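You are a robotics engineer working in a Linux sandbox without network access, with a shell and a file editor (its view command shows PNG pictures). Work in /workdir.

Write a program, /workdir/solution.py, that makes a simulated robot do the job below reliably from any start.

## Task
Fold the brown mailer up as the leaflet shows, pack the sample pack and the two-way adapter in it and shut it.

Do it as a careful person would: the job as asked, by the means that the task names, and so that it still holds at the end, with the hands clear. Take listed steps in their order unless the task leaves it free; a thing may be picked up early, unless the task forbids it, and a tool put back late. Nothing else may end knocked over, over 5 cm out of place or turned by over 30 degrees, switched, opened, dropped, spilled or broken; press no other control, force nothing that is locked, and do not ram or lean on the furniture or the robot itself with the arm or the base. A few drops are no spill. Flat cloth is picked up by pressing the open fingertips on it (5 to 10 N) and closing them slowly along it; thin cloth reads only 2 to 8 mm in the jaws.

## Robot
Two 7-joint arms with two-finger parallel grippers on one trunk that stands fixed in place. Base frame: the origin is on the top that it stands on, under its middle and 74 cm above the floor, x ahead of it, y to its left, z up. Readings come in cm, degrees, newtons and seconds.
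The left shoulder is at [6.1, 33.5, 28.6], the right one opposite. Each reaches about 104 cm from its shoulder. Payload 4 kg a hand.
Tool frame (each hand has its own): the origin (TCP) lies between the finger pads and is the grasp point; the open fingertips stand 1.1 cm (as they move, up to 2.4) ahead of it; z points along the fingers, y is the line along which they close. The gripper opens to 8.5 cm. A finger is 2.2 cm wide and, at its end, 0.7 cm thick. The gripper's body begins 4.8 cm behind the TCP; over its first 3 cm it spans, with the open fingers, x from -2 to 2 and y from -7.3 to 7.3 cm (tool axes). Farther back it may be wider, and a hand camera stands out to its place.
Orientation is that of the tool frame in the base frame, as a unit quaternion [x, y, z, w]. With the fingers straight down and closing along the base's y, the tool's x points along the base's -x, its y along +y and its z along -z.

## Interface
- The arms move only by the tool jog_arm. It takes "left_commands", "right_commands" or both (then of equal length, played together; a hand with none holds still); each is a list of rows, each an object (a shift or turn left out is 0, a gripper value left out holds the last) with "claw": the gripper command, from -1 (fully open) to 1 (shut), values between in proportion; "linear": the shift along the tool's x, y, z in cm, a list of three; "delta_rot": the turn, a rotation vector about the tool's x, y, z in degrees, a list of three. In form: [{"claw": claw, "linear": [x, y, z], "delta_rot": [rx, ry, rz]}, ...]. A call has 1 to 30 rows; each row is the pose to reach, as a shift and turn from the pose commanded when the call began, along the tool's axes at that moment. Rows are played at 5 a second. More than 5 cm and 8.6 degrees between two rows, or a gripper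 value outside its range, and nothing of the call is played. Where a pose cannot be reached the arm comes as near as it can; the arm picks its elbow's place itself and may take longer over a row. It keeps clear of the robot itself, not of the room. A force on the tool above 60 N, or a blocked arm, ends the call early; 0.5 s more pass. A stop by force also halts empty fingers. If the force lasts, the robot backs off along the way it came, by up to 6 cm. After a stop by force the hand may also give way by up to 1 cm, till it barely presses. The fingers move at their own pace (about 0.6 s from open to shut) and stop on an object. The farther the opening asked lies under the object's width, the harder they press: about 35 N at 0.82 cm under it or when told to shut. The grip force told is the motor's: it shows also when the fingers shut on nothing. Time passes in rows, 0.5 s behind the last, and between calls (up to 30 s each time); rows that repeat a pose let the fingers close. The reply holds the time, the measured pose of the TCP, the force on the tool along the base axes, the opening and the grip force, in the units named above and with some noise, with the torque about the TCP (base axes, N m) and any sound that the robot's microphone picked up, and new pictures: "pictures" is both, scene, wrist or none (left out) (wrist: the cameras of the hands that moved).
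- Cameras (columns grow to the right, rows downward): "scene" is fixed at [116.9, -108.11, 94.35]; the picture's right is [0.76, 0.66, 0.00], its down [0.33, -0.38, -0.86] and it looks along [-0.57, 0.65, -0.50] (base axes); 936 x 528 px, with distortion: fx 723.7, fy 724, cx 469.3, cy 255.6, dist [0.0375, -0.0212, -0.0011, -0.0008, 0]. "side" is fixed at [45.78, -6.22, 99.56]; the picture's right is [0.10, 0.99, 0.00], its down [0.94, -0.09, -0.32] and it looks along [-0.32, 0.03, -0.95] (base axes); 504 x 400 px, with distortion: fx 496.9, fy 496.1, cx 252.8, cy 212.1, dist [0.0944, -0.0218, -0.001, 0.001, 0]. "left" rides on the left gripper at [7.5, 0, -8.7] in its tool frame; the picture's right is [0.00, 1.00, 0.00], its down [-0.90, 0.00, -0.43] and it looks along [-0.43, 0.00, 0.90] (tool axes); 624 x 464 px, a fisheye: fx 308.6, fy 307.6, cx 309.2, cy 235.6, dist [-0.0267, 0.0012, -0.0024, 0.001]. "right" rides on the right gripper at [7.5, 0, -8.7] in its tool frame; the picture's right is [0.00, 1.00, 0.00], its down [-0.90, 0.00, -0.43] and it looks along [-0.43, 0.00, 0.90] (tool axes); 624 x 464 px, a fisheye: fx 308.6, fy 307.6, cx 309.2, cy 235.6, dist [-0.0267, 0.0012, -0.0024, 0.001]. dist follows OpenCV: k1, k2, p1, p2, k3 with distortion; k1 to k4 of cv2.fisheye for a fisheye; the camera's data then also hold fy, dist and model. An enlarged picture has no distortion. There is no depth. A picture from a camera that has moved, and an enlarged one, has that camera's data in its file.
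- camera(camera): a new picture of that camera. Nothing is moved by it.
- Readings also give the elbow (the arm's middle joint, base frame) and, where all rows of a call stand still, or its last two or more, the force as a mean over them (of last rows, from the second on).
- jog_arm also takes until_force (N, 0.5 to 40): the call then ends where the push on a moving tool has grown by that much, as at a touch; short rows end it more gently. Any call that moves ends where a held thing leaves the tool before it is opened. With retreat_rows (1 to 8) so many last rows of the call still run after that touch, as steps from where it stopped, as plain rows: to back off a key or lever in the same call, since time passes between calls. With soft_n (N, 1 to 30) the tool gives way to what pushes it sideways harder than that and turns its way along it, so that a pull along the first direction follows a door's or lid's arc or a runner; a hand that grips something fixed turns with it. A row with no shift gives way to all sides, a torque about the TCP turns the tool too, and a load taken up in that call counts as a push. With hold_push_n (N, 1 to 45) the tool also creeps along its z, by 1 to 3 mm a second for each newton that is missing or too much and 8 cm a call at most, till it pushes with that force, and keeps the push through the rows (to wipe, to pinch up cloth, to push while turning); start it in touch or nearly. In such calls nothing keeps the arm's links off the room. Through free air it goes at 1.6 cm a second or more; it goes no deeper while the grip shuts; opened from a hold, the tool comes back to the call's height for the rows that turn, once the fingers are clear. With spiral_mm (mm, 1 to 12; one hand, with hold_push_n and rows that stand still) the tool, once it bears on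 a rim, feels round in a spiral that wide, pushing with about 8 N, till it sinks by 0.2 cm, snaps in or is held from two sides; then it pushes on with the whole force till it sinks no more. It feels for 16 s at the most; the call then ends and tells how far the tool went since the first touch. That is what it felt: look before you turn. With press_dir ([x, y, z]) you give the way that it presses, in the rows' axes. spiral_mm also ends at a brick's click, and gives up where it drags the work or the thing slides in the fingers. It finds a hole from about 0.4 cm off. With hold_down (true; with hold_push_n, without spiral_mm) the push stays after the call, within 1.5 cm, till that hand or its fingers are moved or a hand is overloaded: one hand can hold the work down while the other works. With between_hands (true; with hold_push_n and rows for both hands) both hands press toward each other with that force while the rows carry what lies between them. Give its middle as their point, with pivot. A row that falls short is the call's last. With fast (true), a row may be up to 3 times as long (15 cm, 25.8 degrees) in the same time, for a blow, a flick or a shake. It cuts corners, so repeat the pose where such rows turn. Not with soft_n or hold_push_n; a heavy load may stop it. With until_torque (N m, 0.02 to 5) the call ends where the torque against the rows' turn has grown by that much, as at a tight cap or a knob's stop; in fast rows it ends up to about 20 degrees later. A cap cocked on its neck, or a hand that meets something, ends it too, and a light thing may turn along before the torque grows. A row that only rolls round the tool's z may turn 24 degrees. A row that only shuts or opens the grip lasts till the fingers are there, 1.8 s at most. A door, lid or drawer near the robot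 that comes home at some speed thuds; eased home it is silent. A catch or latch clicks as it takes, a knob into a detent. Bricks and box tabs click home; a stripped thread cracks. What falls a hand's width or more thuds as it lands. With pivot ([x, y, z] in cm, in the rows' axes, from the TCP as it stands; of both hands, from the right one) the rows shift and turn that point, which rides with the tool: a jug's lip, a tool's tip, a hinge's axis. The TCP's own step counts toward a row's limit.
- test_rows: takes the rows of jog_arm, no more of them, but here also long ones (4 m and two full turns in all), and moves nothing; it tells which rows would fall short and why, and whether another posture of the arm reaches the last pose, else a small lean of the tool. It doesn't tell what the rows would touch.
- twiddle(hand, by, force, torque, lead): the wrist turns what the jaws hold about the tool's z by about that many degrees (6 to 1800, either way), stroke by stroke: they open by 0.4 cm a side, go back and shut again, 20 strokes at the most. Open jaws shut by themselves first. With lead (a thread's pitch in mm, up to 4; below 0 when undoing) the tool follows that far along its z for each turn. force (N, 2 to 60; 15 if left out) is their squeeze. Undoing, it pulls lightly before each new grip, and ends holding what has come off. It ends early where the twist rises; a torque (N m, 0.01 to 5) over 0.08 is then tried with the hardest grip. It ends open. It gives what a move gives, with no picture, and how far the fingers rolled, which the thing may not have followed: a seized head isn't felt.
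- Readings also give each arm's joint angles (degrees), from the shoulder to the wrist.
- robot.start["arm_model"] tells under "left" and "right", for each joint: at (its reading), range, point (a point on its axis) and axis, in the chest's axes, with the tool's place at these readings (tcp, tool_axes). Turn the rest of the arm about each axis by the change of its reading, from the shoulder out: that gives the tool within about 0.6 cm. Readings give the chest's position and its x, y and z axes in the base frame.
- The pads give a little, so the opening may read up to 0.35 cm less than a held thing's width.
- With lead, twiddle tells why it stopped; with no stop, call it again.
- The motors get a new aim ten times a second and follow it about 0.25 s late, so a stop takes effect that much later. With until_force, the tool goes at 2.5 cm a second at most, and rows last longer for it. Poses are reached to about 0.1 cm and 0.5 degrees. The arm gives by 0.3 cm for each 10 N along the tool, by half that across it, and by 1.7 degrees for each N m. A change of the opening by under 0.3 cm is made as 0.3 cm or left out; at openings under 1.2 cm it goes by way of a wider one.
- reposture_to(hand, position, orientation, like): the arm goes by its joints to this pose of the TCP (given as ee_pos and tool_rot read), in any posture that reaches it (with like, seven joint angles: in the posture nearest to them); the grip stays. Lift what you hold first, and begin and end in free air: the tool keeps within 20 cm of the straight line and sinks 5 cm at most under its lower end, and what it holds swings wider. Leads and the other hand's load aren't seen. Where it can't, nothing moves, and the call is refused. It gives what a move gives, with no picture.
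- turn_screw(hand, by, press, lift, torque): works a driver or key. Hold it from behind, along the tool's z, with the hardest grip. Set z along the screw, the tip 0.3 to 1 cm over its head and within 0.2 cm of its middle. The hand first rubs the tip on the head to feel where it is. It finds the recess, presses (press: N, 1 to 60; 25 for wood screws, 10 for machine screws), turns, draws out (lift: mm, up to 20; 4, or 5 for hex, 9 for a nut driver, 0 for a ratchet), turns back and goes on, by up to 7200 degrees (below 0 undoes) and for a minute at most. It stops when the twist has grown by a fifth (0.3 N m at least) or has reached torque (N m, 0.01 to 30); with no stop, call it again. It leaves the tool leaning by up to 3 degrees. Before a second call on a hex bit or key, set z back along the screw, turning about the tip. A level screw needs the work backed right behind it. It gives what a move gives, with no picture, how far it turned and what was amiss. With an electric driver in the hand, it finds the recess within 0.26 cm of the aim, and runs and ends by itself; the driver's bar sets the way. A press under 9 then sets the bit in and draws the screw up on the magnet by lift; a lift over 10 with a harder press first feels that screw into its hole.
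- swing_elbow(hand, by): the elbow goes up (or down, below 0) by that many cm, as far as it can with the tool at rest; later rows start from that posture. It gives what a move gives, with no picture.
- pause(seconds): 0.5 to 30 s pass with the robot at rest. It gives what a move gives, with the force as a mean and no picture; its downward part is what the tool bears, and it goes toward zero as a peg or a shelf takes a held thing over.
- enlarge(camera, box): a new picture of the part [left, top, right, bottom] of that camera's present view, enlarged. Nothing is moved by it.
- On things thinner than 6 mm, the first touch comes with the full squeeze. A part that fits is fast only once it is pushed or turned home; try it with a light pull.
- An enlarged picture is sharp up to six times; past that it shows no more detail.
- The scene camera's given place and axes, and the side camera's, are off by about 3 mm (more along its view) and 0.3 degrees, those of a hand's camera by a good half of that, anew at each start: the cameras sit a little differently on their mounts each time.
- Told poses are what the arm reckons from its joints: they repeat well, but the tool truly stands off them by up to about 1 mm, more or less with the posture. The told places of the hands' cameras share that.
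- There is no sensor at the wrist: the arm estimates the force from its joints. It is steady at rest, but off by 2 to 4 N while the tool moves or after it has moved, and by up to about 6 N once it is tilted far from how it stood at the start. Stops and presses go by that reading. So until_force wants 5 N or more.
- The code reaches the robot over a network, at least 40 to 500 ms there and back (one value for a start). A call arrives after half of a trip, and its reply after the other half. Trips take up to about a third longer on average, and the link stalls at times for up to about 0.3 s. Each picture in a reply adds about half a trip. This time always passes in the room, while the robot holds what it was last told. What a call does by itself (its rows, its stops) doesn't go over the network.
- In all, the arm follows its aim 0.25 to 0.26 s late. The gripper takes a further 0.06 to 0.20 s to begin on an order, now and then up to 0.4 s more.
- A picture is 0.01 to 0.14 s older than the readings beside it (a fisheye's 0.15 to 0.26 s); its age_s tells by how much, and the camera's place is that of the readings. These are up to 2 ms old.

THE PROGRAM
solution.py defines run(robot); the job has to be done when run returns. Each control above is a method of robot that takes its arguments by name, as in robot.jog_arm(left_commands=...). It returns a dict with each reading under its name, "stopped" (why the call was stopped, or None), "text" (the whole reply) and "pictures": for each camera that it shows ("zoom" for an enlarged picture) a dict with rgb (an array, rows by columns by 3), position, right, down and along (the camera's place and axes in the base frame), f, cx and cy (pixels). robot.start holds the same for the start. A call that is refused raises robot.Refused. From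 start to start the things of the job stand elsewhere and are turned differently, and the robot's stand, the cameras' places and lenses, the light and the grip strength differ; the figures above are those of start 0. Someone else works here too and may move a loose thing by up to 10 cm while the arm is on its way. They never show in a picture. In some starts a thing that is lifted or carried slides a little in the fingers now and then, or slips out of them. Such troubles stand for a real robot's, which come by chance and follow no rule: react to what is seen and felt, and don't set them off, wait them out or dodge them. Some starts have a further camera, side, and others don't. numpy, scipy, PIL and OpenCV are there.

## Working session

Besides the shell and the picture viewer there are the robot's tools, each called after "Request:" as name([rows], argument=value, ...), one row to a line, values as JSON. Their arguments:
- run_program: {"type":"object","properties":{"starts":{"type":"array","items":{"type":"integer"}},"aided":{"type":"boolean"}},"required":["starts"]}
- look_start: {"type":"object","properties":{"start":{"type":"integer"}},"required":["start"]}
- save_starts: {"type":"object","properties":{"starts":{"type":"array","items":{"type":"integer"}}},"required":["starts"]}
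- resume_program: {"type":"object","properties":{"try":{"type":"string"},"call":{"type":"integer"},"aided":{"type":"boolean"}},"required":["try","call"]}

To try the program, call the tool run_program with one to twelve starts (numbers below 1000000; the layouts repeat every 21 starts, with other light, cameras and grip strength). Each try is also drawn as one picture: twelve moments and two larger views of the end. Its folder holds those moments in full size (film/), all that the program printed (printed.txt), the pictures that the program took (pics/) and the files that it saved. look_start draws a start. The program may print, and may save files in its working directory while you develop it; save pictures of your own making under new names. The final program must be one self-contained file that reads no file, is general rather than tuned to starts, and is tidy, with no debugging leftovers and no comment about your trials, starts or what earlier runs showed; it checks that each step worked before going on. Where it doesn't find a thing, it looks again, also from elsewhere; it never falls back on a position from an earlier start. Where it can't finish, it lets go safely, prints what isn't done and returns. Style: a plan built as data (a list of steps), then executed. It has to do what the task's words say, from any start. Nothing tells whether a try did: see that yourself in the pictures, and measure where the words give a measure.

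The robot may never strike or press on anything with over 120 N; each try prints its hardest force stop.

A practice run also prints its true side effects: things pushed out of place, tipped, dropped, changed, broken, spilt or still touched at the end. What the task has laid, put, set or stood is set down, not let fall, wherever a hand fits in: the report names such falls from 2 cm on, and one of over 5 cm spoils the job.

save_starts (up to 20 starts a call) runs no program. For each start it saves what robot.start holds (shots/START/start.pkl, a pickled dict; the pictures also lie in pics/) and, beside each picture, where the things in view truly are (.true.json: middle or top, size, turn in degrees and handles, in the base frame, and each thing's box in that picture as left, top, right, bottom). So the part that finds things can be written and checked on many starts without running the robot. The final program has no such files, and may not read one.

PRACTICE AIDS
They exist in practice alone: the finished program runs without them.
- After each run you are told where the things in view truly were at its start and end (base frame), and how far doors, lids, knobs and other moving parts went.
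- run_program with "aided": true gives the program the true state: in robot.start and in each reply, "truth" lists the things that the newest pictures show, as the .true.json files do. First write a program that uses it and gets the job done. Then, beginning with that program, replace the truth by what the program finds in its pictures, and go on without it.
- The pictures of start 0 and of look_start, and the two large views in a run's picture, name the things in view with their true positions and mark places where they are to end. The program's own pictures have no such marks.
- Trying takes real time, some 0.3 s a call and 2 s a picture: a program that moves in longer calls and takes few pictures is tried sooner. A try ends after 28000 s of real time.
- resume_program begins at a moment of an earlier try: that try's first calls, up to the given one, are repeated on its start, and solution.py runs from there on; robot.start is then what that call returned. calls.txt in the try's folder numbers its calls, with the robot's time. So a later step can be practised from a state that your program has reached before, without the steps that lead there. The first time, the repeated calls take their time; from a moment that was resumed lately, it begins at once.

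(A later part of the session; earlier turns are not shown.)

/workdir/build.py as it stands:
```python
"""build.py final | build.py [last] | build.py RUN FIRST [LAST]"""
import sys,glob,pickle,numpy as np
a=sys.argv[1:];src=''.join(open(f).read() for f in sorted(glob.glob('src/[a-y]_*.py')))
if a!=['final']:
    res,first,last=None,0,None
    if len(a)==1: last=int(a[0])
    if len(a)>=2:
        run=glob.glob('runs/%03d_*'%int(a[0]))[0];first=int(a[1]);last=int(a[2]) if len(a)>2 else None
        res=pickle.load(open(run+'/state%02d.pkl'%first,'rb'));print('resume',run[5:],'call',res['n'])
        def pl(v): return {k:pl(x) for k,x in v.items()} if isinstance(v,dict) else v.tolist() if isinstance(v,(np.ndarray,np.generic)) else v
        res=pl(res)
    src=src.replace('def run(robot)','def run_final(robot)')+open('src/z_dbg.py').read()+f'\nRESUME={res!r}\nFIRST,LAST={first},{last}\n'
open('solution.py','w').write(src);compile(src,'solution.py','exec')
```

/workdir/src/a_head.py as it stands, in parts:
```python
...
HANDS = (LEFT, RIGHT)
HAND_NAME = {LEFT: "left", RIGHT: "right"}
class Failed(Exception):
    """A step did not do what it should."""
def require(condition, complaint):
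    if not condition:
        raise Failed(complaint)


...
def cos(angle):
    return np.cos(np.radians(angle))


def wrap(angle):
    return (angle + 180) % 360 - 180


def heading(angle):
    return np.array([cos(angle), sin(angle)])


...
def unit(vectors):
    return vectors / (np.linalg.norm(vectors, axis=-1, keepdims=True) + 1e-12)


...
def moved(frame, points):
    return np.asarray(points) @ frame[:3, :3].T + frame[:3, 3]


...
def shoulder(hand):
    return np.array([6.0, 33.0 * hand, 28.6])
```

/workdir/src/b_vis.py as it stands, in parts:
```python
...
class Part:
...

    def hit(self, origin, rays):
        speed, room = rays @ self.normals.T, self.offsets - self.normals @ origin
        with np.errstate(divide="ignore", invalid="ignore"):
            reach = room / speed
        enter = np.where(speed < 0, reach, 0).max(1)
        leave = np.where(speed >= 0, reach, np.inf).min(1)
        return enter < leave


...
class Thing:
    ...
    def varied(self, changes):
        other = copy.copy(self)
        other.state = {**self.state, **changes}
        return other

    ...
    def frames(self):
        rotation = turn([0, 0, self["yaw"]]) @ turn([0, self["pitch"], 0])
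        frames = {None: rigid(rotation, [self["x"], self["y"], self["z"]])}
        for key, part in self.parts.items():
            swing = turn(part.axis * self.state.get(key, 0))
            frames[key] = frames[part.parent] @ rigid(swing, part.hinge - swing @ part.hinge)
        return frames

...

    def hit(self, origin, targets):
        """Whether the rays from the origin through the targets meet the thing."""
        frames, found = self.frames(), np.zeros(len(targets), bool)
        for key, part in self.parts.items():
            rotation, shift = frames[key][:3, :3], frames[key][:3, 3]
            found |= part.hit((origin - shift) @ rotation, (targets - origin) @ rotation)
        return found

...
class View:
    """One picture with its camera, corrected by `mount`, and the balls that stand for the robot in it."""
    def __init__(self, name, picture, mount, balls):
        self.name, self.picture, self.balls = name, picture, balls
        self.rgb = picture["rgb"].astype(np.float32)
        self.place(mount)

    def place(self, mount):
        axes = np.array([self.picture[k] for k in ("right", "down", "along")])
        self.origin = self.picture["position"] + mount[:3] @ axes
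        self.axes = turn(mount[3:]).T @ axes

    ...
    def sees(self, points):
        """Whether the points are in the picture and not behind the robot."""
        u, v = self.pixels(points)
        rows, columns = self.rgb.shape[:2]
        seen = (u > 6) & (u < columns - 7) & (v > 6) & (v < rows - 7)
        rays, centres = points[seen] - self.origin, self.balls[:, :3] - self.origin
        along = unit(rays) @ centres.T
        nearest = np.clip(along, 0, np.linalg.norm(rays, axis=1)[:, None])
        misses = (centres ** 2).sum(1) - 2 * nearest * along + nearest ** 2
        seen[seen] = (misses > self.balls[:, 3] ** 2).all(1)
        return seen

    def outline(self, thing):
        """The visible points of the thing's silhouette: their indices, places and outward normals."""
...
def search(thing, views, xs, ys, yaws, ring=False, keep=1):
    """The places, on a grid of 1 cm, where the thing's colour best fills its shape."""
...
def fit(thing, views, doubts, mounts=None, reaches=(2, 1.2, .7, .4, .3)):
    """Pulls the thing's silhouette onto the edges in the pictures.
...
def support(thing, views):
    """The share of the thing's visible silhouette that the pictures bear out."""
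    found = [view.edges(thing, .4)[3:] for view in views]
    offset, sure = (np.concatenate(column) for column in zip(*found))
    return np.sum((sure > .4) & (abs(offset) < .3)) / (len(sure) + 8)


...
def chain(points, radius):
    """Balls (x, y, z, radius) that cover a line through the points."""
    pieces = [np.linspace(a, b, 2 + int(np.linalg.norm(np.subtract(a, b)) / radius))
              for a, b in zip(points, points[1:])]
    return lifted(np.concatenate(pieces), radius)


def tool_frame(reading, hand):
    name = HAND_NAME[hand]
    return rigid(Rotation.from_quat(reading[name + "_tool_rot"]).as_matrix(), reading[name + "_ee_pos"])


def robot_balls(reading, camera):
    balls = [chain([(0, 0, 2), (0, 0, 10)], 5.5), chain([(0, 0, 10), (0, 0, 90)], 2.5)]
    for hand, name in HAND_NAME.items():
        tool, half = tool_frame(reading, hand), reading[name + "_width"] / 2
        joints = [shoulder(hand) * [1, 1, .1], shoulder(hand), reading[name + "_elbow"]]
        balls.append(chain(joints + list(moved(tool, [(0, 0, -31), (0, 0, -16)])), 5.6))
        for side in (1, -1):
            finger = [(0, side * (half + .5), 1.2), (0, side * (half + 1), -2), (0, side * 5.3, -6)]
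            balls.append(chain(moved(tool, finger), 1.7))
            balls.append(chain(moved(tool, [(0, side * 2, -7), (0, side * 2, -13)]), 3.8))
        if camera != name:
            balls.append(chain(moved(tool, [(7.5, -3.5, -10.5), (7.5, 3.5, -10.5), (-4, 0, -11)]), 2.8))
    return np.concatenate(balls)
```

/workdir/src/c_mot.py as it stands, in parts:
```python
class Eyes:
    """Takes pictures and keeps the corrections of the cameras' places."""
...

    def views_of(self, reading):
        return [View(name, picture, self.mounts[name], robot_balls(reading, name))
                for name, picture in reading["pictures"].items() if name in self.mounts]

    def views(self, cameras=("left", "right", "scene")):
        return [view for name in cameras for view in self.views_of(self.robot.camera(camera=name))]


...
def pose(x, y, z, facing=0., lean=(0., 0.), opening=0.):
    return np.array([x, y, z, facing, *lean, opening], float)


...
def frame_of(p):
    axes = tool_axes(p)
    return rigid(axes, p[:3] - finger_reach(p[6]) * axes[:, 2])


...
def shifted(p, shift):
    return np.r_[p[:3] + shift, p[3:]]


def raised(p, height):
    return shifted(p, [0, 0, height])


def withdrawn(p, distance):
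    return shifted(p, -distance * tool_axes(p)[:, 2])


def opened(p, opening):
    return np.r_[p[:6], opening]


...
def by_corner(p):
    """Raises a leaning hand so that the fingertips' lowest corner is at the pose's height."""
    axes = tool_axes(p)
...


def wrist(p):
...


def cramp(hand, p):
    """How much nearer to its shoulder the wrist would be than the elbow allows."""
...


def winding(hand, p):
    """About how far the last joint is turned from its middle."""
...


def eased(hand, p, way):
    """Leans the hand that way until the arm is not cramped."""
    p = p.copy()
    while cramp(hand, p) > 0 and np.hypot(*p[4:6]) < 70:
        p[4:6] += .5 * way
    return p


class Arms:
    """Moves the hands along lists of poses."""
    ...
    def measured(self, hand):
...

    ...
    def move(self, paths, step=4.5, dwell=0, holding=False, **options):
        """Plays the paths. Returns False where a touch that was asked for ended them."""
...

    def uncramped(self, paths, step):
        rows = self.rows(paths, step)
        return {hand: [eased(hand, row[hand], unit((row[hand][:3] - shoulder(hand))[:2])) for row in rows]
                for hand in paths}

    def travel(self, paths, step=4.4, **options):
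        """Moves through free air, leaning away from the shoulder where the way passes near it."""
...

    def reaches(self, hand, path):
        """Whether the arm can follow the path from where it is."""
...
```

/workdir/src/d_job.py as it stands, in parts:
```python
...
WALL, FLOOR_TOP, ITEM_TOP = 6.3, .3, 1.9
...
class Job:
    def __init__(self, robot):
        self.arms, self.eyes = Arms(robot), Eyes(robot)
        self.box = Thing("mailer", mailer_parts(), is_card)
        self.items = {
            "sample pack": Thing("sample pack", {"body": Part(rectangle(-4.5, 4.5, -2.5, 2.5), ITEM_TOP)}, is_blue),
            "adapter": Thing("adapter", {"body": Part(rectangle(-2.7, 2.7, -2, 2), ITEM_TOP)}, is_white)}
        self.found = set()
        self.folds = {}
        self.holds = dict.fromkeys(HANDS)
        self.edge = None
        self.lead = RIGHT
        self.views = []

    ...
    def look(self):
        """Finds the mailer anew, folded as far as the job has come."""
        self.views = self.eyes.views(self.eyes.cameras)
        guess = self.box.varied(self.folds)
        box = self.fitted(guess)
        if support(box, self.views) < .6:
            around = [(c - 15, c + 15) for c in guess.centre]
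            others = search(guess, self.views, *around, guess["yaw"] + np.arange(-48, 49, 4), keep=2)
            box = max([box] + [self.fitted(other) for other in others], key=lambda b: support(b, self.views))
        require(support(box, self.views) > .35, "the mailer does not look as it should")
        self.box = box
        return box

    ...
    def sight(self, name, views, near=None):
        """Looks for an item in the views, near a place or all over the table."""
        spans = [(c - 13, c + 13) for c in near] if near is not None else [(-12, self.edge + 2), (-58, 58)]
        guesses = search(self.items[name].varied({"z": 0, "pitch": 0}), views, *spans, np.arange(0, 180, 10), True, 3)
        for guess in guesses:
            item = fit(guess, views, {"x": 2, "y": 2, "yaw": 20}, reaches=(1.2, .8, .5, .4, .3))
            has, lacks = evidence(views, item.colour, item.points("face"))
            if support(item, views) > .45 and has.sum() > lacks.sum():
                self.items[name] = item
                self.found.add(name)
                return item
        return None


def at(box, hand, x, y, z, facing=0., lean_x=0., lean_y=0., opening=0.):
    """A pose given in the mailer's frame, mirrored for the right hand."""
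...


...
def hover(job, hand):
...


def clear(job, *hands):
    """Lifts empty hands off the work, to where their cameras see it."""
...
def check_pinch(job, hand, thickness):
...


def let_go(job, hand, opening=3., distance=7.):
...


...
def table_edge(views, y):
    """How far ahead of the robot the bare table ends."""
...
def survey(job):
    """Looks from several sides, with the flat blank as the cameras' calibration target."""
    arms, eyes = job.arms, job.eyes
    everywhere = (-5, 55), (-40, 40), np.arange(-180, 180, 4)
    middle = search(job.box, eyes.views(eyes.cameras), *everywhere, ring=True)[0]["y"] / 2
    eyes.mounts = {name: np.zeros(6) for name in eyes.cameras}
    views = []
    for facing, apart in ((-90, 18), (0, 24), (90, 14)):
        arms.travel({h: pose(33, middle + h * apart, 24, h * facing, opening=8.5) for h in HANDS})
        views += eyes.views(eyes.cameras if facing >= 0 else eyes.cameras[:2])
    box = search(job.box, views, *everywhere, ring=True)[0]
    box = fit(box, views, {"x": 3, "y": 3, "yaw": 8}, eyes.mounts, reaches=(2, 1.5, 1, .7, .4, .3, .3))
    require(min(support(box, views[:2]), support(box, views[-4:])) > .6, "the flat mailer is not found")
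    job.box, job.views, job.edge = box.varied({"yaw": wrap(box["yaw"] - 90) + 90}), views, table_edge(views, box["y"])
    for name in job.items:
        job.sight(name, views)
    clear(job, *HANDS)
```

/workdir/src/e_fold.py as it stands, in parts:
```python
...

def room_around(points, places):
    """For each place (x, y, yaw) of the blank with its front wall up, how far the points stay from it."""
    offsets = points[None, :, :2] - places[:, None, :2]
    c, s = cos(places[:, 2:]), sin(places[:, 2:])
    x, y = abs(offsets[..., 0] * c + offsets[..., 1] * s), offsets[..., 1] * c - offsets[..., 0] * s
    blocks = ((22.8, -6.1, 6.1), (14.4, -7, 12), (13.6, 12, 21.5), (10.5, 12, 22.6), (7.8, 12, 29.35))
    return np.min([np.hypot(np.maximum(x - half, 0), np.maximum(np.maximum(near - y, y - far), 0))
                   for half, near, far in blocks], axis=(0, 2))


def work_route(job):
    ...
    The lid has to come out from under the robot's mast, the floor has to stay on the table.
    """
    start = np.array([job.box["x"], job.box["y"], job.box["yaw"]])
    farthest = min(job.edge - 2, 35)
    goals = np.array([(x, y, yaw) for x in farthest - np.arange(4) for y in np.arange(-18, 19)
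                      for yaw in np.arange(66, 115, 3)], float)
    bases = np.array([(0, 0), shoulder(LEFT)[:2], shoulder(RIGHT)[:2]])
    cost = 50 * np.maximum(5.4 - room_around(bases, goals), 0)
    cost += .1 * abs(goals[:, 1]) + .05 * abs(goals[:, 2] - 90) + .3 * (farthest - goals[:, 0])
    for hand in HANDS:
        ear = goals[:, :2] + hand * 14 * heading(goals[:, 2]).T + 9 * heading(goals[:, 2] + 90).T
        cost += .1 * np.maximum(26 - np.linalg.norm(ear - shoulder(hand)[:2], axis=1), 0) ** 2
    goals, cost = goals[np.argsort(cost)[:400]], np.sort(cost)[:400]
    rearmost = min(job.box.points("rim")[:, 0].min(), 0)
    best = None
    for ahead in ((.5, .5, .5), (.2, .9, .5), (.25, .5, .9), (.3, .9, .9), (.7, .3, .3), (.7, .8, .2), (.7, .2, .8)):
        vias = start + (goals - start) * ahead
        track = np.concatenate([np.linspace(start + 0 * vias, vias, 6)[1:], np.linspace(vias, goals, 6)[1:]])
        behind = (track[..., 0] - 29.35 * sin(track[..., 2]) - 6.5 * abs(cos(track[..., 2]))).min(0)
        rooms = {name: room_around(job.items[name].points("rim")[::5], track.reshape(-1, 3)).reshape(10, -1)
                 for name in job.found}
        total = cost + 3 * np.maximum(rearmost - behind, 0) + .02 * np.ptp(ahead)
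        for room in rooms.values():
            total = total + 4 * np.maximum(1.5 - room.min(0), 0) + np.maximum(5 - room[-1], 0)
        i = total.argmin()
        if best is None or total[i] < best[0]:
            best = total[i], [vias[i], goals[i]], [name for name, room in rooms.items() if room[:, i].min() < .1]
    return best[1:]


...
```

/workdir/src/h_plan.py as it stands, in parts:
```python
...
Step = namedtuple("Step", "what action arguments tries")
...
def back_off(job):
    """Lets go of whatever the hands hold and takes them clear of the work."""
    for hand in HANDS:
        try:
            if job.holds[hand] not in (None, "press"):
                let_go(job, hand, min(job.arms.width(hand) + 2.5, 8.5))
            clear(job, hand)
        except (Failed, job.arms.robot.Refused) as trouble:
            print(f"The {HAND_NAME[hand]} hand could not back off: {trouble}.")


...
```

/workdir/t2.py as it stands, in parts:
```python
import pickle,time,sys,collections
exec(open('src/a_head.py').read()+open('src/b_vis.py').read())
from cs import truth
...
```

```bash
cd /workdir && python3 - <<'E'
def sub(f,a,b,n=1):
    s=open(f).read();assert s.count(a)>=1,(f,a);open(f,'w').write(s.replace(a,b))
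f='src/b_vis.py'
sub(f,'''    def hit(self, origin, rays):''','''    def hit(self, origin, rays, limit):''')
sub(f,'''        return enter < leave
''','''        return enter < np.minimum(leave, limit)
''')
sub(f,'''    def hit(self, origin, targets):
        """Whether the rays from the origin through the targets meet the thing."""''','''    def hit(self, origin, targets, limit=np.inf):
        """Whether the rays from the origin through the targets meet the thing; the targets are at 1."""''')
sub(f,'(targets - origin) @ rotation)','(targets - origin) @ rotation, limit)')
sub(f,'''        self.place(mount)

''','''        self.screen = None
        self.place(mount)

    def past(self, screen):
        """The same view, blind to what a known thing hides."""
        other = copy.copy(self)
        other.screen = screen
        return other

''')
sub(f,'''self.balls[:, 3] ** 2).all(1)
''','''self.balls[:, 3] ** 2).all(1)
        if self.screen:
            seen[seen] = ~self.screen.hit(self.origin, points[seen], .98)
''')
s=open(f).read();i=s.index('def robot_balls')
s=s[:i]+'''def hand_balls(tool, opening, with_camera=True):
    balls = [chain(moved(tool, [(0, 0, -31), (0, 0, -16)]), 5.2)]
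    for side in (1, -1):
        finger = [(0, side * (opening / 2 + .5), 1.2), (0, side * (opening / 2 + 1), -2), (0, side * 5.3, -6)]
        balls += [chain(moved(tool, finger), 1.7), chain(moved(tool, [(0, side * 2, -7), (0, side * 2, -13)]), 3.8)]
    if with_camera:
        balls.append(chain(moved(tool, [(7.5, -3.5, -10.5), (7.5, 3.5, -10.5), (-4, 0, -11)]), 2.8))
    return np.concatenate(balls)


def robot_balls(reading, camera):
    balls = [chain([(0, 0, 2), (0, 0, 10)], 5.5), chain([(0, 0, 10), (0, 0, 90)], 2.5)]
    for hand, name in HAND_NAME.items():
        tool = tool_frame(reading, hand)
        joints = [shoulder(hand) * [1, 1, .1], shoulder(hand), reading[name + "_elbow"], moved(tool, (0, 0, -31))]
        balls += [chain(joints, 5.6), hand_balls(tool, reading[name + "_width"], camera != name)]
    return np.concatenate(balls)

'''
open(f,'w').write(s)
f='src/d_job.py'
sub(f,'''        spans = [(c - 13''','''        views = [view.past(self.box) for view in views]
        spans = [(c - 13''')
sub(f,'''    job.box, job.views, job.edge = box.varied({"yaw": wrap(box["yaw"] - 90) + 90}), views, table_edge(views, box["y"])
''','''    job.box, job.views = box.varied({"yaw": wrap(box["yaw"] - 90) + 90}), views
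    job.edge = table_edge(views, box["y"])
''')
f='src/e_fold.py'
sub(f,'''def room_around(points, places):''','''BLANK_BLOCKS = ((22.8, -6.1, 6.1), (14.4, -7, 12), (13.6, 12, 21.5), (10.5, 12, 22.6), (7.8, 12, 29.35))
FINGER_BLOCKS = ((27, 0, 3), (17.5, 7, 10.5))


def room_around(points, places, blocks=BLANK_BLOCKS):''')
sub(f,'''how far the points stay from it."""''','''how far the points stay from it.

    Each block is half a width in the mailer's x, and a range of its y.
    """''')
sub(f,'''    blocks = ((22.8, -6.1, 6.1), (14.4, -7, 12), (13.6, 12, 21.5), (10.5, 12, 22.6), (7.8, 12, 29.35))
''','')
sub(f,'''    cost += .1 * abs(goals[:, 1]) + .05 * abs(goals[:, 2] - 90) + .3 * (farthest - goals[:, 0])
''','''    cost += 5 * np.maximum(goals[:, 0] + 5 * abs(cos(goals[:, 2])) + 1.5 - job.edge, 0)
    cost += .1 * abs(goals[:, 1]) + .005 * (goals[:, 2] - 90) ** 2 + .3 * (farthest - goals[:, 0])
    for name in job.found:
        cost += 4 * np.maximum(1.2 - room_around(job.items[name].points("rim")[::5], goals, FINGER_BLOCKS), 0)
''')
sub(f,'''room.min(0), 0) + np.maximum(5 - room[-1], 0)''','''room.min(0), 0)''')
sub('src/h_plan.py','#PACK\n','''    Step("pack the sample pack", pack, ("sample pack",), 6),
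    Step("pack the adapter", pack, ("adapter",), 6),
''')
sub('src/h_plan.py','''            if job.holds[hand] not in (None, "press"):''','''            if job.holds[hand] in job.items:
                put_down(job, hand)
            elif job.holds[hand] not in (None, "press"):''')
E
cat > src/f_pack.py <<'E'

# ---------------------------------------------------------------- packing

Grasp = namedtuple("Grasp", "hand facing lean")
CARRY_HEIGHT = 9


def width_of(item):
    return np.ptp(item.parts["body"].corners[:, 1])


def on_item(item, grasp, height=0.):
    """The open hand across an item, leaning along its length."""
    facing = grasp.facing + wrap(2 * (item["yaw"] - grasp.facing)) / 2
    p = by_corner(pose(*item.centre, item["z"] + .35, facing, grasp.lean * heading(facing), width_of(item) + 2.4))
    return raised(p, height)


def in_box(job, item):
    """The item's outline in the mailer's frame."""
    return moved(np.linalg.inv(job.box.frames()[None]), item.points("rim"))


def is_packed(job, item):
    x, y, _ = in_box(job, item).T
    return abs(x).max() < 8 and -5.45 < y.min() and y.max() < 6.1


def is_clear(job, hand, path):
    """Whether the hand keeps off the mailer along the path."""
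    card = job.box.points("face")[::2]
    for a, b in zip(path, path[1:]):
        for p in job.arms.uncramped_line(hand, a, b):
            balls = np.r_[hand_balls(frame_of(p), p[6]), chain(moved(frame_of(p), [(-3, 0, 2), (3, 0, 2)]), 2)]
            if (np.linalg.norm(card[:, None] - balls[:, :3], axis=-1) < balls[:, 3] - .4).any():
                return False
    return True


def route(job, hand, start, goal):
    """A way round or over the mailer, as low as may be."""
    def level(p, z):
        return raised(p, max(z - p[2], 0))

    side = np.sign(start[1] + goal[1] - 2 * job.box["y"])
    for z in (CARRY_HEIGHT, 27):
        for detour in ([], [(20, -1)], [(24, 5)]):
            middles = [np.r_[at(job.box, side, x, y, z)[:3], (start[3:] + goal[3:]) / 2] for x, y in detour]
            path = [level(start, z), *middles, level(goal, z), goal]
            if is_clear(job, hand, [start] + path):
                return path
    return None


def idle(job, hand, item):
    """Where a hand waits while the other fetches the item."""
    return hover(job, hand) if (item["y"] - job.box["y"]) * hand < 0 else pose(36, 50 * hand, 26, 70 * hand)


def choose_grasp(job, item, leans, destination):
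    """The best grasp that the arm can reach and take on to `destination(grasp)`."""
    options = []
    for hand in HANDS:
        for flip in (0, 180):
            for rank, lean in enumerate(leans):
                grasp = Grasp(hand, item["yaw"] + flip, lean)
                twist = winding(hand, on_item(item, grasp))
                grasp = grasp._replace(facing=grasp.facing + wrap(twist) - twist)
                p = on_item(item, grasp)
                if max(cramp(hand, raised(p, z)) for z in (0, CARRY_HEIGHT)) < 0 and abs(wrap(twist)) < 162:
                    far = hand * (item["y"] - job.box["y"]) < -8
                    options.append((rank + 6 * far + abs(grasp.facing) / 200 + max(-wrist(p)[0], 0), grasp))
    for _, grasp in sorted(options):
        hand, above = grasp.hand, on_item(item, grasp, CARRY_HEIGHT)
        there, on = route(job, hand, job.arms.aim[hand], above), route(job, hand, above, destination(grasp))
        if there and on:
            job.arms.travel({-hand: idle(job, -hand, item)})
            if job.arms.reaches(hand, job.arms.uncramped({hand: there + [on_item(item, grasp), above] + on}, 6)[hand]):
                return grasp
            job.arms.travel({-hand: hover(job, -hand)})
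    return None


def over_box(job, hand):
    return at(job.box, hand, 0, -1.5, 14, 0, 0, -3, 8)


def find_item(job, name):
    """Looks for an item where it last lay, then all over the table, then from other places."""
    def search_views():
        views = job.eyes.views(job.eyes.cameras)
        return name in job.found and job.sight(name, views, job.items[name].centre) or job.sight(name, views)

    item = search_views()
    for x, y, facing in ((32, 32, 0), (26, 26, -60), (24, 46, 60), (34, 12, 20)):
        if item:
            break
        job.arms.travel({h: [raised(job.arms.aim[h], max(28 - job.arms.aim[h][2], 0)),
                             pose(x, y * h, 28, facing * h, opening=8)] for h in HANDS})
        item = search_views()
    require(item, f"the {name} is not in sight")
    return item


def follow(job, hand, goal, **options):
    path = route(job, hand, job.arms.aim[hand], goal)
    require(path, "there is no way round the mailer")
    job.arms.travel({hand: path}, **options)


def pick(job, name, grasp):
    """Picks an item up. Returns its frame in the tool's."""
    arms, hand, item = job.arms, grasp.hand, job.items[name]
    follow(job, hand, on_item(item, grasp, CARRY_HEIGHT))
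    for height in (4, 0):
        seen = job.sight(name, job.eyes.views((HAND_NAME[hand], "scene")), item.centre)
        require(seen and np.linalg.norm(seen.centre - item.centre) < 1.5, f"the {name} has moved")
        item = seen
        if height:
            arms.travel({hand: on_item(item, grasp, height)})
    require(arms.move({hand: on_item(item, grasp)}, step=.5, until_force=10), f"a finger has landed on the {name}")
    job.holds[hand] = name
    arms.move({hand: opened(arms.aim[hand], width_of(item) - .9)}, step=.5, dwell=2)
    check_pinch(job, hand, width_of(item) - .2)
    in_hand = np.linalg.inv(tool_frame(arms.reading, hand)) @ item.frames()[None]
    arms.move({hand: raised(arms.aim[hand], 2)}, step=1, holding=True)
    return in_hand


def held(job, name, hand, in_hand):
    """Looks how the item sits in the hand now. Returns its outline in the tool's frame."""
    check_pinch(job, hand, width_of(job.items[name]) - .2)
    views = [view.past(job.box) for view in job.eyes.views(job.eyes.cameras)]
    tool = tool_frame(job.arms.reading, hand)
    frame = tool @ in_hand
    yaw, pitch, _ = Rotation.from_matrix(frame[:3, :3]).as_euler("ZYX", degrees=True)
    guess = job.items[name].varied({**dict(zip("xyz", frame[:3, 3])), "yaw": yaw, "pitch": pitch})
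    doubts = {"x": .7, "y": .7, "z": .5, "yaw": 2, "pitch": 10}
    seen = [fit(guess.at(*(guess.centre + slide * heading(yaw)), yaw), views, doubts, reaches=(1, .7, .4, .3))
            for slide in (0, -1.5, 1.5)]
    item = max([guess] + seen, key=lambda one: support(one, views))
    return moved(np.linalg.inv(tool), item.points("rim"))


def setting(p, outline, z):
    """Shifts the hand so that the outline that it holds is centred on the pose's place and rests at z."""
    points = moved(frame_of(p), outline)
    return shifted(p, np.r_[p[:2] - points[:, :2].mean(0), z + .05 - points[:, 2].min()])


def set_down(job, hand, p, width):
    arms = job.arms
    arms.move({hand: [raised(p, max(arms.aim[hand][2] - p[2], 2)), raised(p, 2)]}, step=1, holding=True, until_force=10)
    arms.move({hand: p}, step=.4, holding=True, until_force=10)
    require(arms.measured(hand)[2] - p[2] < .9, "something is in the way")
    arms.move({hand: opened(arms.aim[hand], width + .7)}, dwell=2)
    job.holds[hand] = None
    arms.travel({hand: [withdrawn(arms.aim[hand], 3), withdrawn(arms.aim[hand], CARRY_HEIGHT)]}, step=2)


def put_down(job, hand):
    """Lowers what the hand may still hold until it rests on something, and lets go."""
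    arms, width = job.arms, width_of(job.items[job.holds[hand]])
    if abs(arms.width(hand) - width) < .6:
        arms.move({hand: raised(arms.aim[hand], .6 - arms.aim[hand][2])}, step=.5, until_force=8)
    let_go(job, hand, width + 1)


def relocate(job, name, spots):
    """Moves an item to the first of the spots that it can be taken to, lengthwise to the robot."""
    item = job.items[name]
    for spot in spots:
        def destination(grasp, spot=spot):
            return pose(*spot, CARRY_HEIGHT, 0, (max(grasp.lean, -20), 0), width_of(item) - .9)

        grasp = choose_grasp(job, item, (0, 12, -12, 24, -20, 36, 48), destination)
        if grasp:
            in_hand = pick(job, name, grasp)
            follow(job, grasp.hand, destination(grasp), step=3, holding=True)
            outline = held(job, name, grasp.hand, in_hand)
            set_down(job, grasp.hand, setting(destination(grasp), outline, 0), width_of(item))
            job.items[name] = item.at(*spot, 0)
            follow(job, grasp.hand, hover(job, grasp.hand))
            clear(job, *HANDS)
            return
    raise Failed(f"the {name} is out of reach")


def free_spots(job, name, distance):
    """Places on the table beside the mailer, away from the other item, the nearest first."""
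    others = [job.items[other].centre for other in job.found - {name}]
    spots = [np.array([min(job.edge - 9, 32), job.box["y"] + side * y]) for side in HANDS for y in (distance, distance + 6)]
    spots = [s for s in spots if all(np.linalg.norm(s - other) > 12 for other in others) and abs(s[1]) < 42]
    return sorted(spots, key=lambda s: np.linalg.norm(s - job.items[name].centre))


def pack(job, name):
    """Lays an item in its half of the box, tipping the hand so that the knuckles clear the side wall."""
    job.look()
    item = find_item(job, name)
    if is_packed(job, item):
        return
    inside = [job.items[other] for other in job.found - {name} if is_packed(job, job.items[other])]
    side = -np.sign(in_box(job, inside[0])[:, 0].mean()) if inside else np.sign(in_box(job, item)[:, 0].mean())
    x = 5.5 - width_of(item) / 2

    def destination(grasp, tilt=0.):
        return at(job.box, side, x, .3, CARRY_HEIGHT + 1, 0, -tilt, -max(grasp.lean, 12), width_of(item) - .9)

    leans = (12, 20, 6, 28, 0)
    grasp = choose_grasp(job, item, leans, destination)
    if not grasp:
        relocate(job, name, free_spots(job, name, 22))
        grasp = choose_grasp(job, find_item(job, name), leans, destination)
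    require(grasp, f"the {name} is out of reach")
    hand = grasp.hand
    in_hand = pick(job, name, grasp)
    follow(job, hand, destination(grasp), step=3, holding=True)
    job.look()
    outline = held(job, name, hand, in_hand)
    set_down(job, hand, setting(destination(grasp, 9), outline, FLOOR_TOP), width_of(item))
    job.arms.travel({hand: over_box(job, hand)})
    item = job.sight(name, job.eyes.views([HAND_NAME[hand]]), job.box.centre)
    clear(job, *HANDS)
    require(item and is_packed(job, item), f"the {name} is not in the box")

E
python3 - <<'E'
def sub(f,a,b,n=1):
    s=open(f).read();assert s.count(a)>=1,(f,a);open(f,'w').write(s.replace(a,b))
f='/workdir/src/c_mot.py'
sub(f,'''    def uncramped(self, paths, step):
        rows = self.rows(paths, step)
        return {hand: [eased(hand, row[hand], unit((row[hand][:3] - shoulder(hand))[:2])) for row in rows]
                for hand in paths}
''','''    def uncramped(self, paths, step):
        rows = self.rows(paths, step)
        return {hand: [eased(hand, row[hand]) for row in rows] for hand in paths}
''')
sub(f,'''def eased(hand, p, way):
    """Leans the hand that way until the arm is not cramped."""
    p = p.copy()
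''','''def eased(hand, p, way=None):
    """Leans the hand that way, or else away from its shoulder, until the arm is not cramped."""
    p, way = p.copy(), unit((p[:3] - shoulder(hand))[:2]) if way is None else way
''')
sub('/workdir/src/f_pack.py','''        for p in job.arms.uncramped_line(hand, a, b):
''','''        for p in np.linspace(a, b, 2 + int(np.linalg.norm((b - a)[:3]) / 3 + abs(b - a)[3] / 20)):
            p = eased(hand, p)
''')
sub('/workdir/src/f_pack.py','''        there, on = route(''','''        there, on = route(''')
E
python3 build.py
```

```text
(no output)
```

Request:
run_program(starts=[10,14], aided=true)

```text
start 10: the program crashed; ended at 0 s after 1 calls; force stops 0; side effects: none; picture: runs/038_start10/film.png
truly, at the start (base frame, cm): brown mailer middle [20.3, 2.2, 0.2], turned 79.0 degrees; sample pack middle [23.6, -37.1, 1.0], turned -173.0 degrees; brown mailer inside top [19.9, 2.2, 0.3], turned 79.0 degrees; two-way adapter middle [21.4, 38.8, 1.0], turned -174.0 degrees; brown mailer left front ear middle [26.9, -10.9, 0.2], turned to -0.0 degrees (shut 90.0, open 0.0); brown mailer front wall middle [29.1, 0.5, 0.2], turned to 0.0 degrees (shut 90.0, open 0.0); brown mailer right front ear middle [31.2, 11.9, 0.2], turned to -0.0 degrees (shut 90.0, open 0.0); brown mailer right inner wall middle [23.8, 21.2, 0.2], turned to 0.0 degrees (shut 90.0, open 0.0); brown mailer right wall top middle [23.2, 17.9, 0.2], turned to 0.0 degrees (shut 90.0, open 0.0); brown mailer left outer wall middle [18.0, -10.1, 0.2], turned to -0.0 degrees (shut 90.0, open 0.0); brown mailer left wall top middle [17.3, -13.5, 0.2], turned to 0.0 degrees (shut 90.0, open 0.0); brown mailer right outer wall middle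 [22.6, 14.5, 0.2], turned to -0.0 degrees (shut 90.0, open 0.0); brown mailer left inner wall middle [16.7, -16.9, 0.2], turned to 0.0 degrees (shut 90.0, open 0.0); brown mailer left back ear middle [9.4, -7.6, 0.2], turned to 0.0 degrees (shut 90.0, open 0.0); brown mailer back wall middle [11.3, 3.8, 0.2], turned to -0.0 degrees (shut 90.0, open 0.0)
truly, at the end (base frame, cm): brown mailer middle [20.3, 2.2, 0.2], turned 79.0 degrees; sample pack middle [23.6, -37.1, 1.0], turned -173.0 degrees; brown mailer inside top [19.9, 2.2, 0.3], turned 79.0 degrees; two-way adapter middle [21.4, 38.8, 1.0], turned -174.0 degrees; brown mailer left front ear middle [26.9, -10.9, 0.2], turned to -0.0 degrees (shut 90.0, open 0.0); brown mailer front wall middle [29.1, 0.5, 0.2], turned to 0.0 degrees (shut 90.0, open 0.0); brown mailer right front ear middle [31.2, 11.9, 0.2], turned to -0.0 degrees (shut 90.0, open 0.0); brown mailer right inner wall middle [23.8, 21.2, 0.2], turned to 0.0 degrees (shut 90.0, open 0.0); brown mailer right wall top middle [23.2, 17.9, 0.2], turned to 0.0 degrees (shut 90.0, open 0.0); brown mailer left outer wall middle [18.0, -10.1, 0.2], turned to -0.0 degrees (shut 90.0, open 0.0); brown mailer left wall top middle [17.3, -13.5, 0.2], turned to 0.0 degrees (shut 90.0, open 0.0); brown mailer right outer wall middle [22.6, 14.5, 0.2], turned to -0.0 degrees (shut 90.0, open 0.0); brown mailer left inner wall middle [16.7, -16.9, 0.2], turned to 0.0 degrees (shut 90.0, open 0.0); brown mailer left back ear middle [9.4, -7.6, 0.2], turned to 0.0 degrees (shut 90.0, open 0.0); brown mailer back wall middle [11.3, 3.8, 0.2], turned to -0.0 degrees (shut 90.0, open 0.0)
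truly, parts that move: brown mailer left front ear turns from 90 (shut) to 0 (open) degrees: -0 at the start, -0 to -0 on the way, -0 at the end; brown mailer front wall turns from 90 (shut) to 0 (open) degrees: 0 at the start, 0 to 0 on the way, 0 at the end; brown mailer right front ear turns from 90 (shut) to 0 (open) degrees: -0 at the start, -0 to -0 on the way, -0 at the end; brown mailer right inner wall turns from 90 (shut) to 0 (open) degrees: 0 at the start, 0 to 0 on the way, 0 at the end; brown mailer right wall top turns from 90 (shut) to 0 (open) degrees: 0 at the start, 0 to 0 on the way, 0 at the end; brown mailer left outer wall turns from 90 (shut) to 0 (open) degrees: -0 at the start, -0 to -0 on the way, -0 at the end; brown mailer left wall top turns from 90 (shut) to 0 (open) degrees: 0 at the start, 0 to 0 on the way, 0 at the end; brown mailer right outer wall turns from 90 (shut) to 0 (open) degrees: -0 at the start, -0 to -0 on the way, -0 at the end
Traceback (most recent call last):
  File "solution.py", line 1691, in run
    if not carry_out(job,step._replace() if 0 else step): log('FAILED',step.what);break
           ~~~~~~~~~^^^^^^^^^^^^^^^^^^^^^^^^^^^^^^^^^^^^
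  File "solution.py", line 1681, in carry_out
    ok=_co0(job,step)
  File "solution.py", line 1598, in carry_out
    step.action(job, *[hands.get(argument, argument) for argument in step.arguments])
    ~~~~~~~~~~~^^^^^^^^^^^^^^^^^^^^^^^^^^^^^^^^^^^^^^^^^^^^^^^^^^^^^^^^^^^^^^^^^^^^^^
  File "solution.py", line 800, in survey
    middle = search(job.box, eyes.views(eyes.cameras), *everywhere, ring=True)[0]["y"] / 2
                             ~~~~~~~~~~^^^^^^^^^^^^^^
  File "solution.py", line 471, in views
    return [view for name in cameras for view in self.views_of(self.robot.camera(camera=name))]
                                                 ~~~~~~~~~~~~~^^^^^^^^^^^^^^^^^^^^^^^^^^^^^^^^
  File "solution.py", line 467, in views_of
    return [View(name, picture, self.mounts[name], robot_balls(reading, name))
                                                   ~~~~~~~~~~~^^^^^^^^^^^^^^^
  File "solution.py", line 452, in robot_balls
    tool = tool_frame(reading, hand)
  File "solution.py", line 436, in tool_frame
    return rigid(Rotation.from_quat(reading[name + "_tool_rot"]).as_matrix(), reading[name + "_ee_pos"])
                                    ~~~~~~~^^^^^^^^^^^^^^^^^^^^
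KeyError: 'left_tool_rot'

start 14: the program crashed; ended at 1 s after 1 calls; force stops 0; side effects: none; picture: runs/038_start14/film.png
truly, at the start (base frame, cm): brown mailer middle [20.8, -4.5, 0.2], turned 120.0 degrees; sample pack middle [28.3, -33.3, 1.0], turned -31.0 degrees; brown mailer inside top [20.4, -4.7, 0.3], turned 120.0 degrees; two-way adapter middle [6.8, 22.9, 1.0], turned -138.0 degrees; brown mailer left inner wall middle [30.3, -21.3, 0.2], turned to 0.0 degrees (shut 90.0, open 0.0); brown mailer left front ear middle [34.3, -10.2, 0.2], turned to -0.0 degrees (shut 90.0, open 0.0); brown mailer front wall middle [28.6, 0.0, 0.2], turned to 0.0 degrees (shut 90.0, open 0.0); brown mailer left wall top middle [28.6, -18.4, 0.2], turned to 0.0 degrees (shut 90.0, open 0.0)
truly, at the end (base frame, cm): brown mailer middle [20.8, -4.5, 0.2], turned 120.0 degrees; sample pack middle [28.3, -33.3, 1.0], turned -31.0 degrees; brown mailer inside top [20.4, -4.7, 0.3], turned 120.0 degrees; two-way adapter middle [6.8, 22.9, 1.0], turned -138.0 degrees; brown mailer left inner wall middle [30.3, -21.3, 0.2], turned to 0.0 degrees (shut 90.0, open 0.0); brown mailer left front ear middle [34.3, -10.2, 0.2], turned to -0.0 degrees (shut 90.0, open 0.0); brown mailer front wall middle [28.6, 0.0, 0.2], turned to 0.0 degrees (shut 90.0, open 0.0); brown mailer left wall top middle [28.6, -18.4, 0.2], turned to 0.0 degrees (shut 90.0, open 0.0)
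truly, parts that move: brown mailer left inner wall turns from 90 (shut) to 0 (open) degrees: 0 at the start, 0 to 0 on the way, 0 at the end; brown mailer left front ear turns from 90 (shut) to 0 (open) degrees: -0 at the start, -0 to -0 on the way, -0 at the end; brown mailer front wall turns from 90 (shut) to 0 (open) degrees: 0 at the start, 0 to 0 on the way, 0 at the end; brown mailer left wall top turns from 90 (shut) to 0 (open) degrees: 0 at the start, 0 to 0 on the way, 0 at the end
Traceback (most recent call last):
  File "solution.py", line 1691, in run
    if not carry_out(job,step._replace() if 0 else step): log('FAILED',step.what);break
           ~~~~~~~~~^^^^^^^^^^^^^^^^^^^^^^^^^^^^^^^^^^^^
  File "solution.py", line 1681, in carry_out
    ok=_co0(job,step)
  File "solution.py", line 1598, in carry_out
    step.action(job, *[hands.get(argument, argument) for argument in step.arguments])
    ~~~~~~~~~~~^^^^^^^^^^^^^^^^^^^^^^^^^^^^^^^^^^^^^^^^^^^^^^^^^^^^^^^^^^^^^^^^^^^^^^
  File "solution.py", line 800, in survey
    middle = search(job.box, eyes.views(eyes.cameras), *everywhere, ring=True)[0]["y"] / 2
                             ~~~~~~~~~~^^^^^^^^^^^^^^
  File "solution.py", line 471, in views
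    return [view for name in cameras for view in self.views_of(self.robot.camera(camera=name))]
                                                 ~~~~~~~~~~~~~^^^^^^^^^^^^^^^^^^^^^^^^^^^^^^^^
  File "solution.py", line 467, in views_of
    return [View(name, picture, self.mounts[name], robot_balls(reading, name))
                                                   ~~~~~~~~~~~^^^^^^^^^^^^^^^
  File "solution.py", line 452, in robot_balls
    tool = tool_frame(reading, hand)
  File "solution.py", line 436, in tool_frame
    return rigid(Rotation.from_quat(reading[name + "_tool_rot"]).as_matrix(), reading[name + "_ee_pos"])
                                    ~~~~~~~^^^^^^^^^^^^^^^^^^^^
KeyError: 'left_tool_rot'
```

```bash
cd /workdir; cat runs/038*/log.txt | cut -c1-170 | head -150
```

```text
== 0 find the mailer #0 t0
== 0 find the mailer #0 t0
```

```bash
cd /workdir && cat > ed.py <<'E'
import glob
def sub(f,a,b):
    f=glob.glob('/workdir/src/%s_*.py'%f)[0];s=open(f).read();assert s.count(a)>=1,(f,a);open(f,'w').write(s.replace(a,b))
def fn(f,name,new):
    import re
    f=glob.glob('/workdir/src/%s_*.py'%f)[0];s=open(f).read()
    m=re.search(r'^( *)def %s\(.*?(?=^\n+\1(?:def |class |@|[A-Z_]+[ ,])|^\n+(?:def |class |# ---|[A-Z])|^\n*\Z)'%name,s,re.S|re.M);assert m,name
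    open(f,'w').write(s[:m.start()]+new.strip('\n')+'\n'+s[m.end():])
E
python3 - <<'E'
from ed import *
sub('c','''    def __init__(self, robot):
        self.robot = robot
        self.cameras''','''    def __init__(self, robot, arms):
        self.robot, self.arms = robot, arms
        self.cameras''')
sub('c','''    def views_of(self, reading):
        return [View(name, picture, self.mounts[name], robot_balls(reading, name))
                for name, picture in reading["pictures"].items() if name in self.mounts]

    def views(self, cameras=("left", "right", "scene")):
        return [view for name in cameras for view in self.views_of(self.robot.camera(camera=name))]
''','''    def views(self, cameras=None):
        return [View(name, self.robot.camera(camera=name)["pictures"][name], self.mounts[name],
                     robot_balls(self.arms.reading, name)) for name in cameras or self.cameras]
''')
sub('d','self.arms, self.eyes = Arms(robot), Eyes(robot)','self.arms = Arms(robot)\n        self.eyes = Eyes(robot, self.arms)')
sub('d','views(self.eyes.cameras)','views()');sub('d','views(eyes.cameras)','views()');sub('f','views(job.eyes.cameras)','views()')
E
python3 build.py; wc -l src/*.py
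```

```text
   86 src/a_head.py
  370 src/b_vis.py
  192 src/c_mot.py
  164 src/d_job.py
  392 src/e_fold.py
  227 src/f_pack.py
  118 src/g_shut.py
   61 src/h_plan.py
   81 src/z_dbg.py
 1691 total
```

Request:
run_program(starts=[10], aided=true)

```text
start 10: the program ran to its end; ended at 531 s after 449 calls; force stops 0; side effects: none; picture: runs/039_start10/film.png
truly, at the start (base frame, cm): brown mailer middle [20.3, 2.2, 0.2], turned 79.0 degrees; sample pack middle [23.6, -37.1, 1.0], turned -173.0 degrees; brown mailer inside top [19.9, 2.2, 0.3], turned 79.0 degrees; two-way adapter middle [21.4, 38.8, 1.0], turned -174.0 degrees; brown mailer left front ear middle [26.9, -10.9, 0.2], turned to -0.0 degrees (shut 90.0, open 0.0); brown mailer front wall middle [29.1, 0.5, 0.2], turned to 0.0 degrees (shut 90.0, open 0.0); brown mailer right front ear middle [31.2, 11.9, 0.2], turned to -0.0 degrees (shut 90.0, open 0.0); brown mailer right inner wall middle [23.8, 21.2, 0.2], turned to 0.0 degrees (shut 90.0, open 0.0); brown mailer right wall top middle [23.2, 17.9, 0.2], turned to 0.0 degrees (shut 90.0, open 0.0); brown mailer left outer wall middle [18.0, -10.1, 0.2], turned to -0.0 degrees (shut 90.0, open 0.0); brown mailer left wall top middle [17.3, -13.5, 0.2], turned to 0.0 degrees (shut 90.0, open 0.0); brown mailer right outer wall middle [22.6, 14.5, 0.2], turned to -0.0 degrees (shut 90.0, open 0.0); brown mailer left inner wall middle [16.7, -16.9, 0.2], turned to 0.0 degrees (shut 90.0, open 0.0); brown mailer left back ear middle [9.4, -7.6, 0.2], turned to 0.0 degrees (shut 90.0, open 0.0); brown mailer back wall middle [11.3, 3.8, 0.2], turned to -0.0 degrees (shut 90.0, open 0.0)
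truly, at the end (base frame, cm): brown mailer left wall top middle [29.2, -9.1, 6.4], turned to 93.4 degrees (shut 90.0, open 0.0); brown mailer right wall top middle [29.0, 9.0, 6.4], turned to 92.7 degrees (shut 90.0, open 0.0); brown mailer left lid wing middle [29.1, -8.3, 4.1], turned to 87.9 degrees (shut 90.0, open 0.0); brown mailer right lid wing middle [28.9, 8.2, 4.1], turned to 89.0 degrees (shut 90.0, open 0.0); brown mailer left outer wall middle [29.2, -9.4, 3.3], turned to 89.6 degrees (shut 90.0, open 0.0); brown mailer right outer wall middle [29.0, 9.3, 3.3], turned to 89.6 degrees (shut 90.0, open 0.0); brown mailer left inner wall middle [29.2, -8.7, 3.3], turned to 87.0 degrees (shut 90.0, open 0.0); brown mailer right inner wall middle [29.0, 8.6, 3.3], turned to 86.7 degrees (shut 90.0, open 0.0); brown mailer lid middle [28.9, 0.0, 6.5], turned to 90.1 degrees (shut 90.0, open 0.0); brown mailer tuck flap middle [34.7, 0.0, 3.7], turned to 89.4 degrees (shut 90.0, open 0.0); brown mailer front wall middle [35.0, 0.0, 3.3], turned to 90.0 degrees (shut 90.0, open 0.0); brown mailer back wall middle [23.2, -0.1, 3.3], turned to 89.7 degrees (shut 90.0, open 0.0)
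truly, parts that move: brown mailer left front ear turns from 90 (shut) to 0 (open) degrees: -0 at the start, -43.8 to 144.8 on the way, 89.5 at the end; brown mailer front wall turns from 90 (shut) to 0 (open) degrees: 0 at the start, 0 to 150.9 on the way, 90 at the end; brown mailer right front ear turns from 90 (shut) to 0 (open) degrees: -0 at the start, -43.8 to 146.7 on the way, 89.5 at the end; brown mailer right inner wall turns from 90 (shut) to 0 (open) degrees: 0 at the start, 0 to 110.7 on the way, 86.7 at the end; brown mailer right wall top turns from 90 (shut) to 0 (open) degrees: 0 at the start, 0 to 98.5 on the way, 92.7 at the end; brown mailer left outer wall turns from 90 (shut) to 0 (open) degrees: -0 at the start, -0 to 90.4 on the way, 89.6 at the end; brown mailer left wall top turns from 90 (shut) to 0 (open) degrees: 0 at the start, 0 to 95.8 on the way, 93.4 at the end; brown mailer right outer wall turns from 90 (shut) to 0 (open) degrees: -0 at the start, -0 to 90.4 on the way, 89.6 at the end
```

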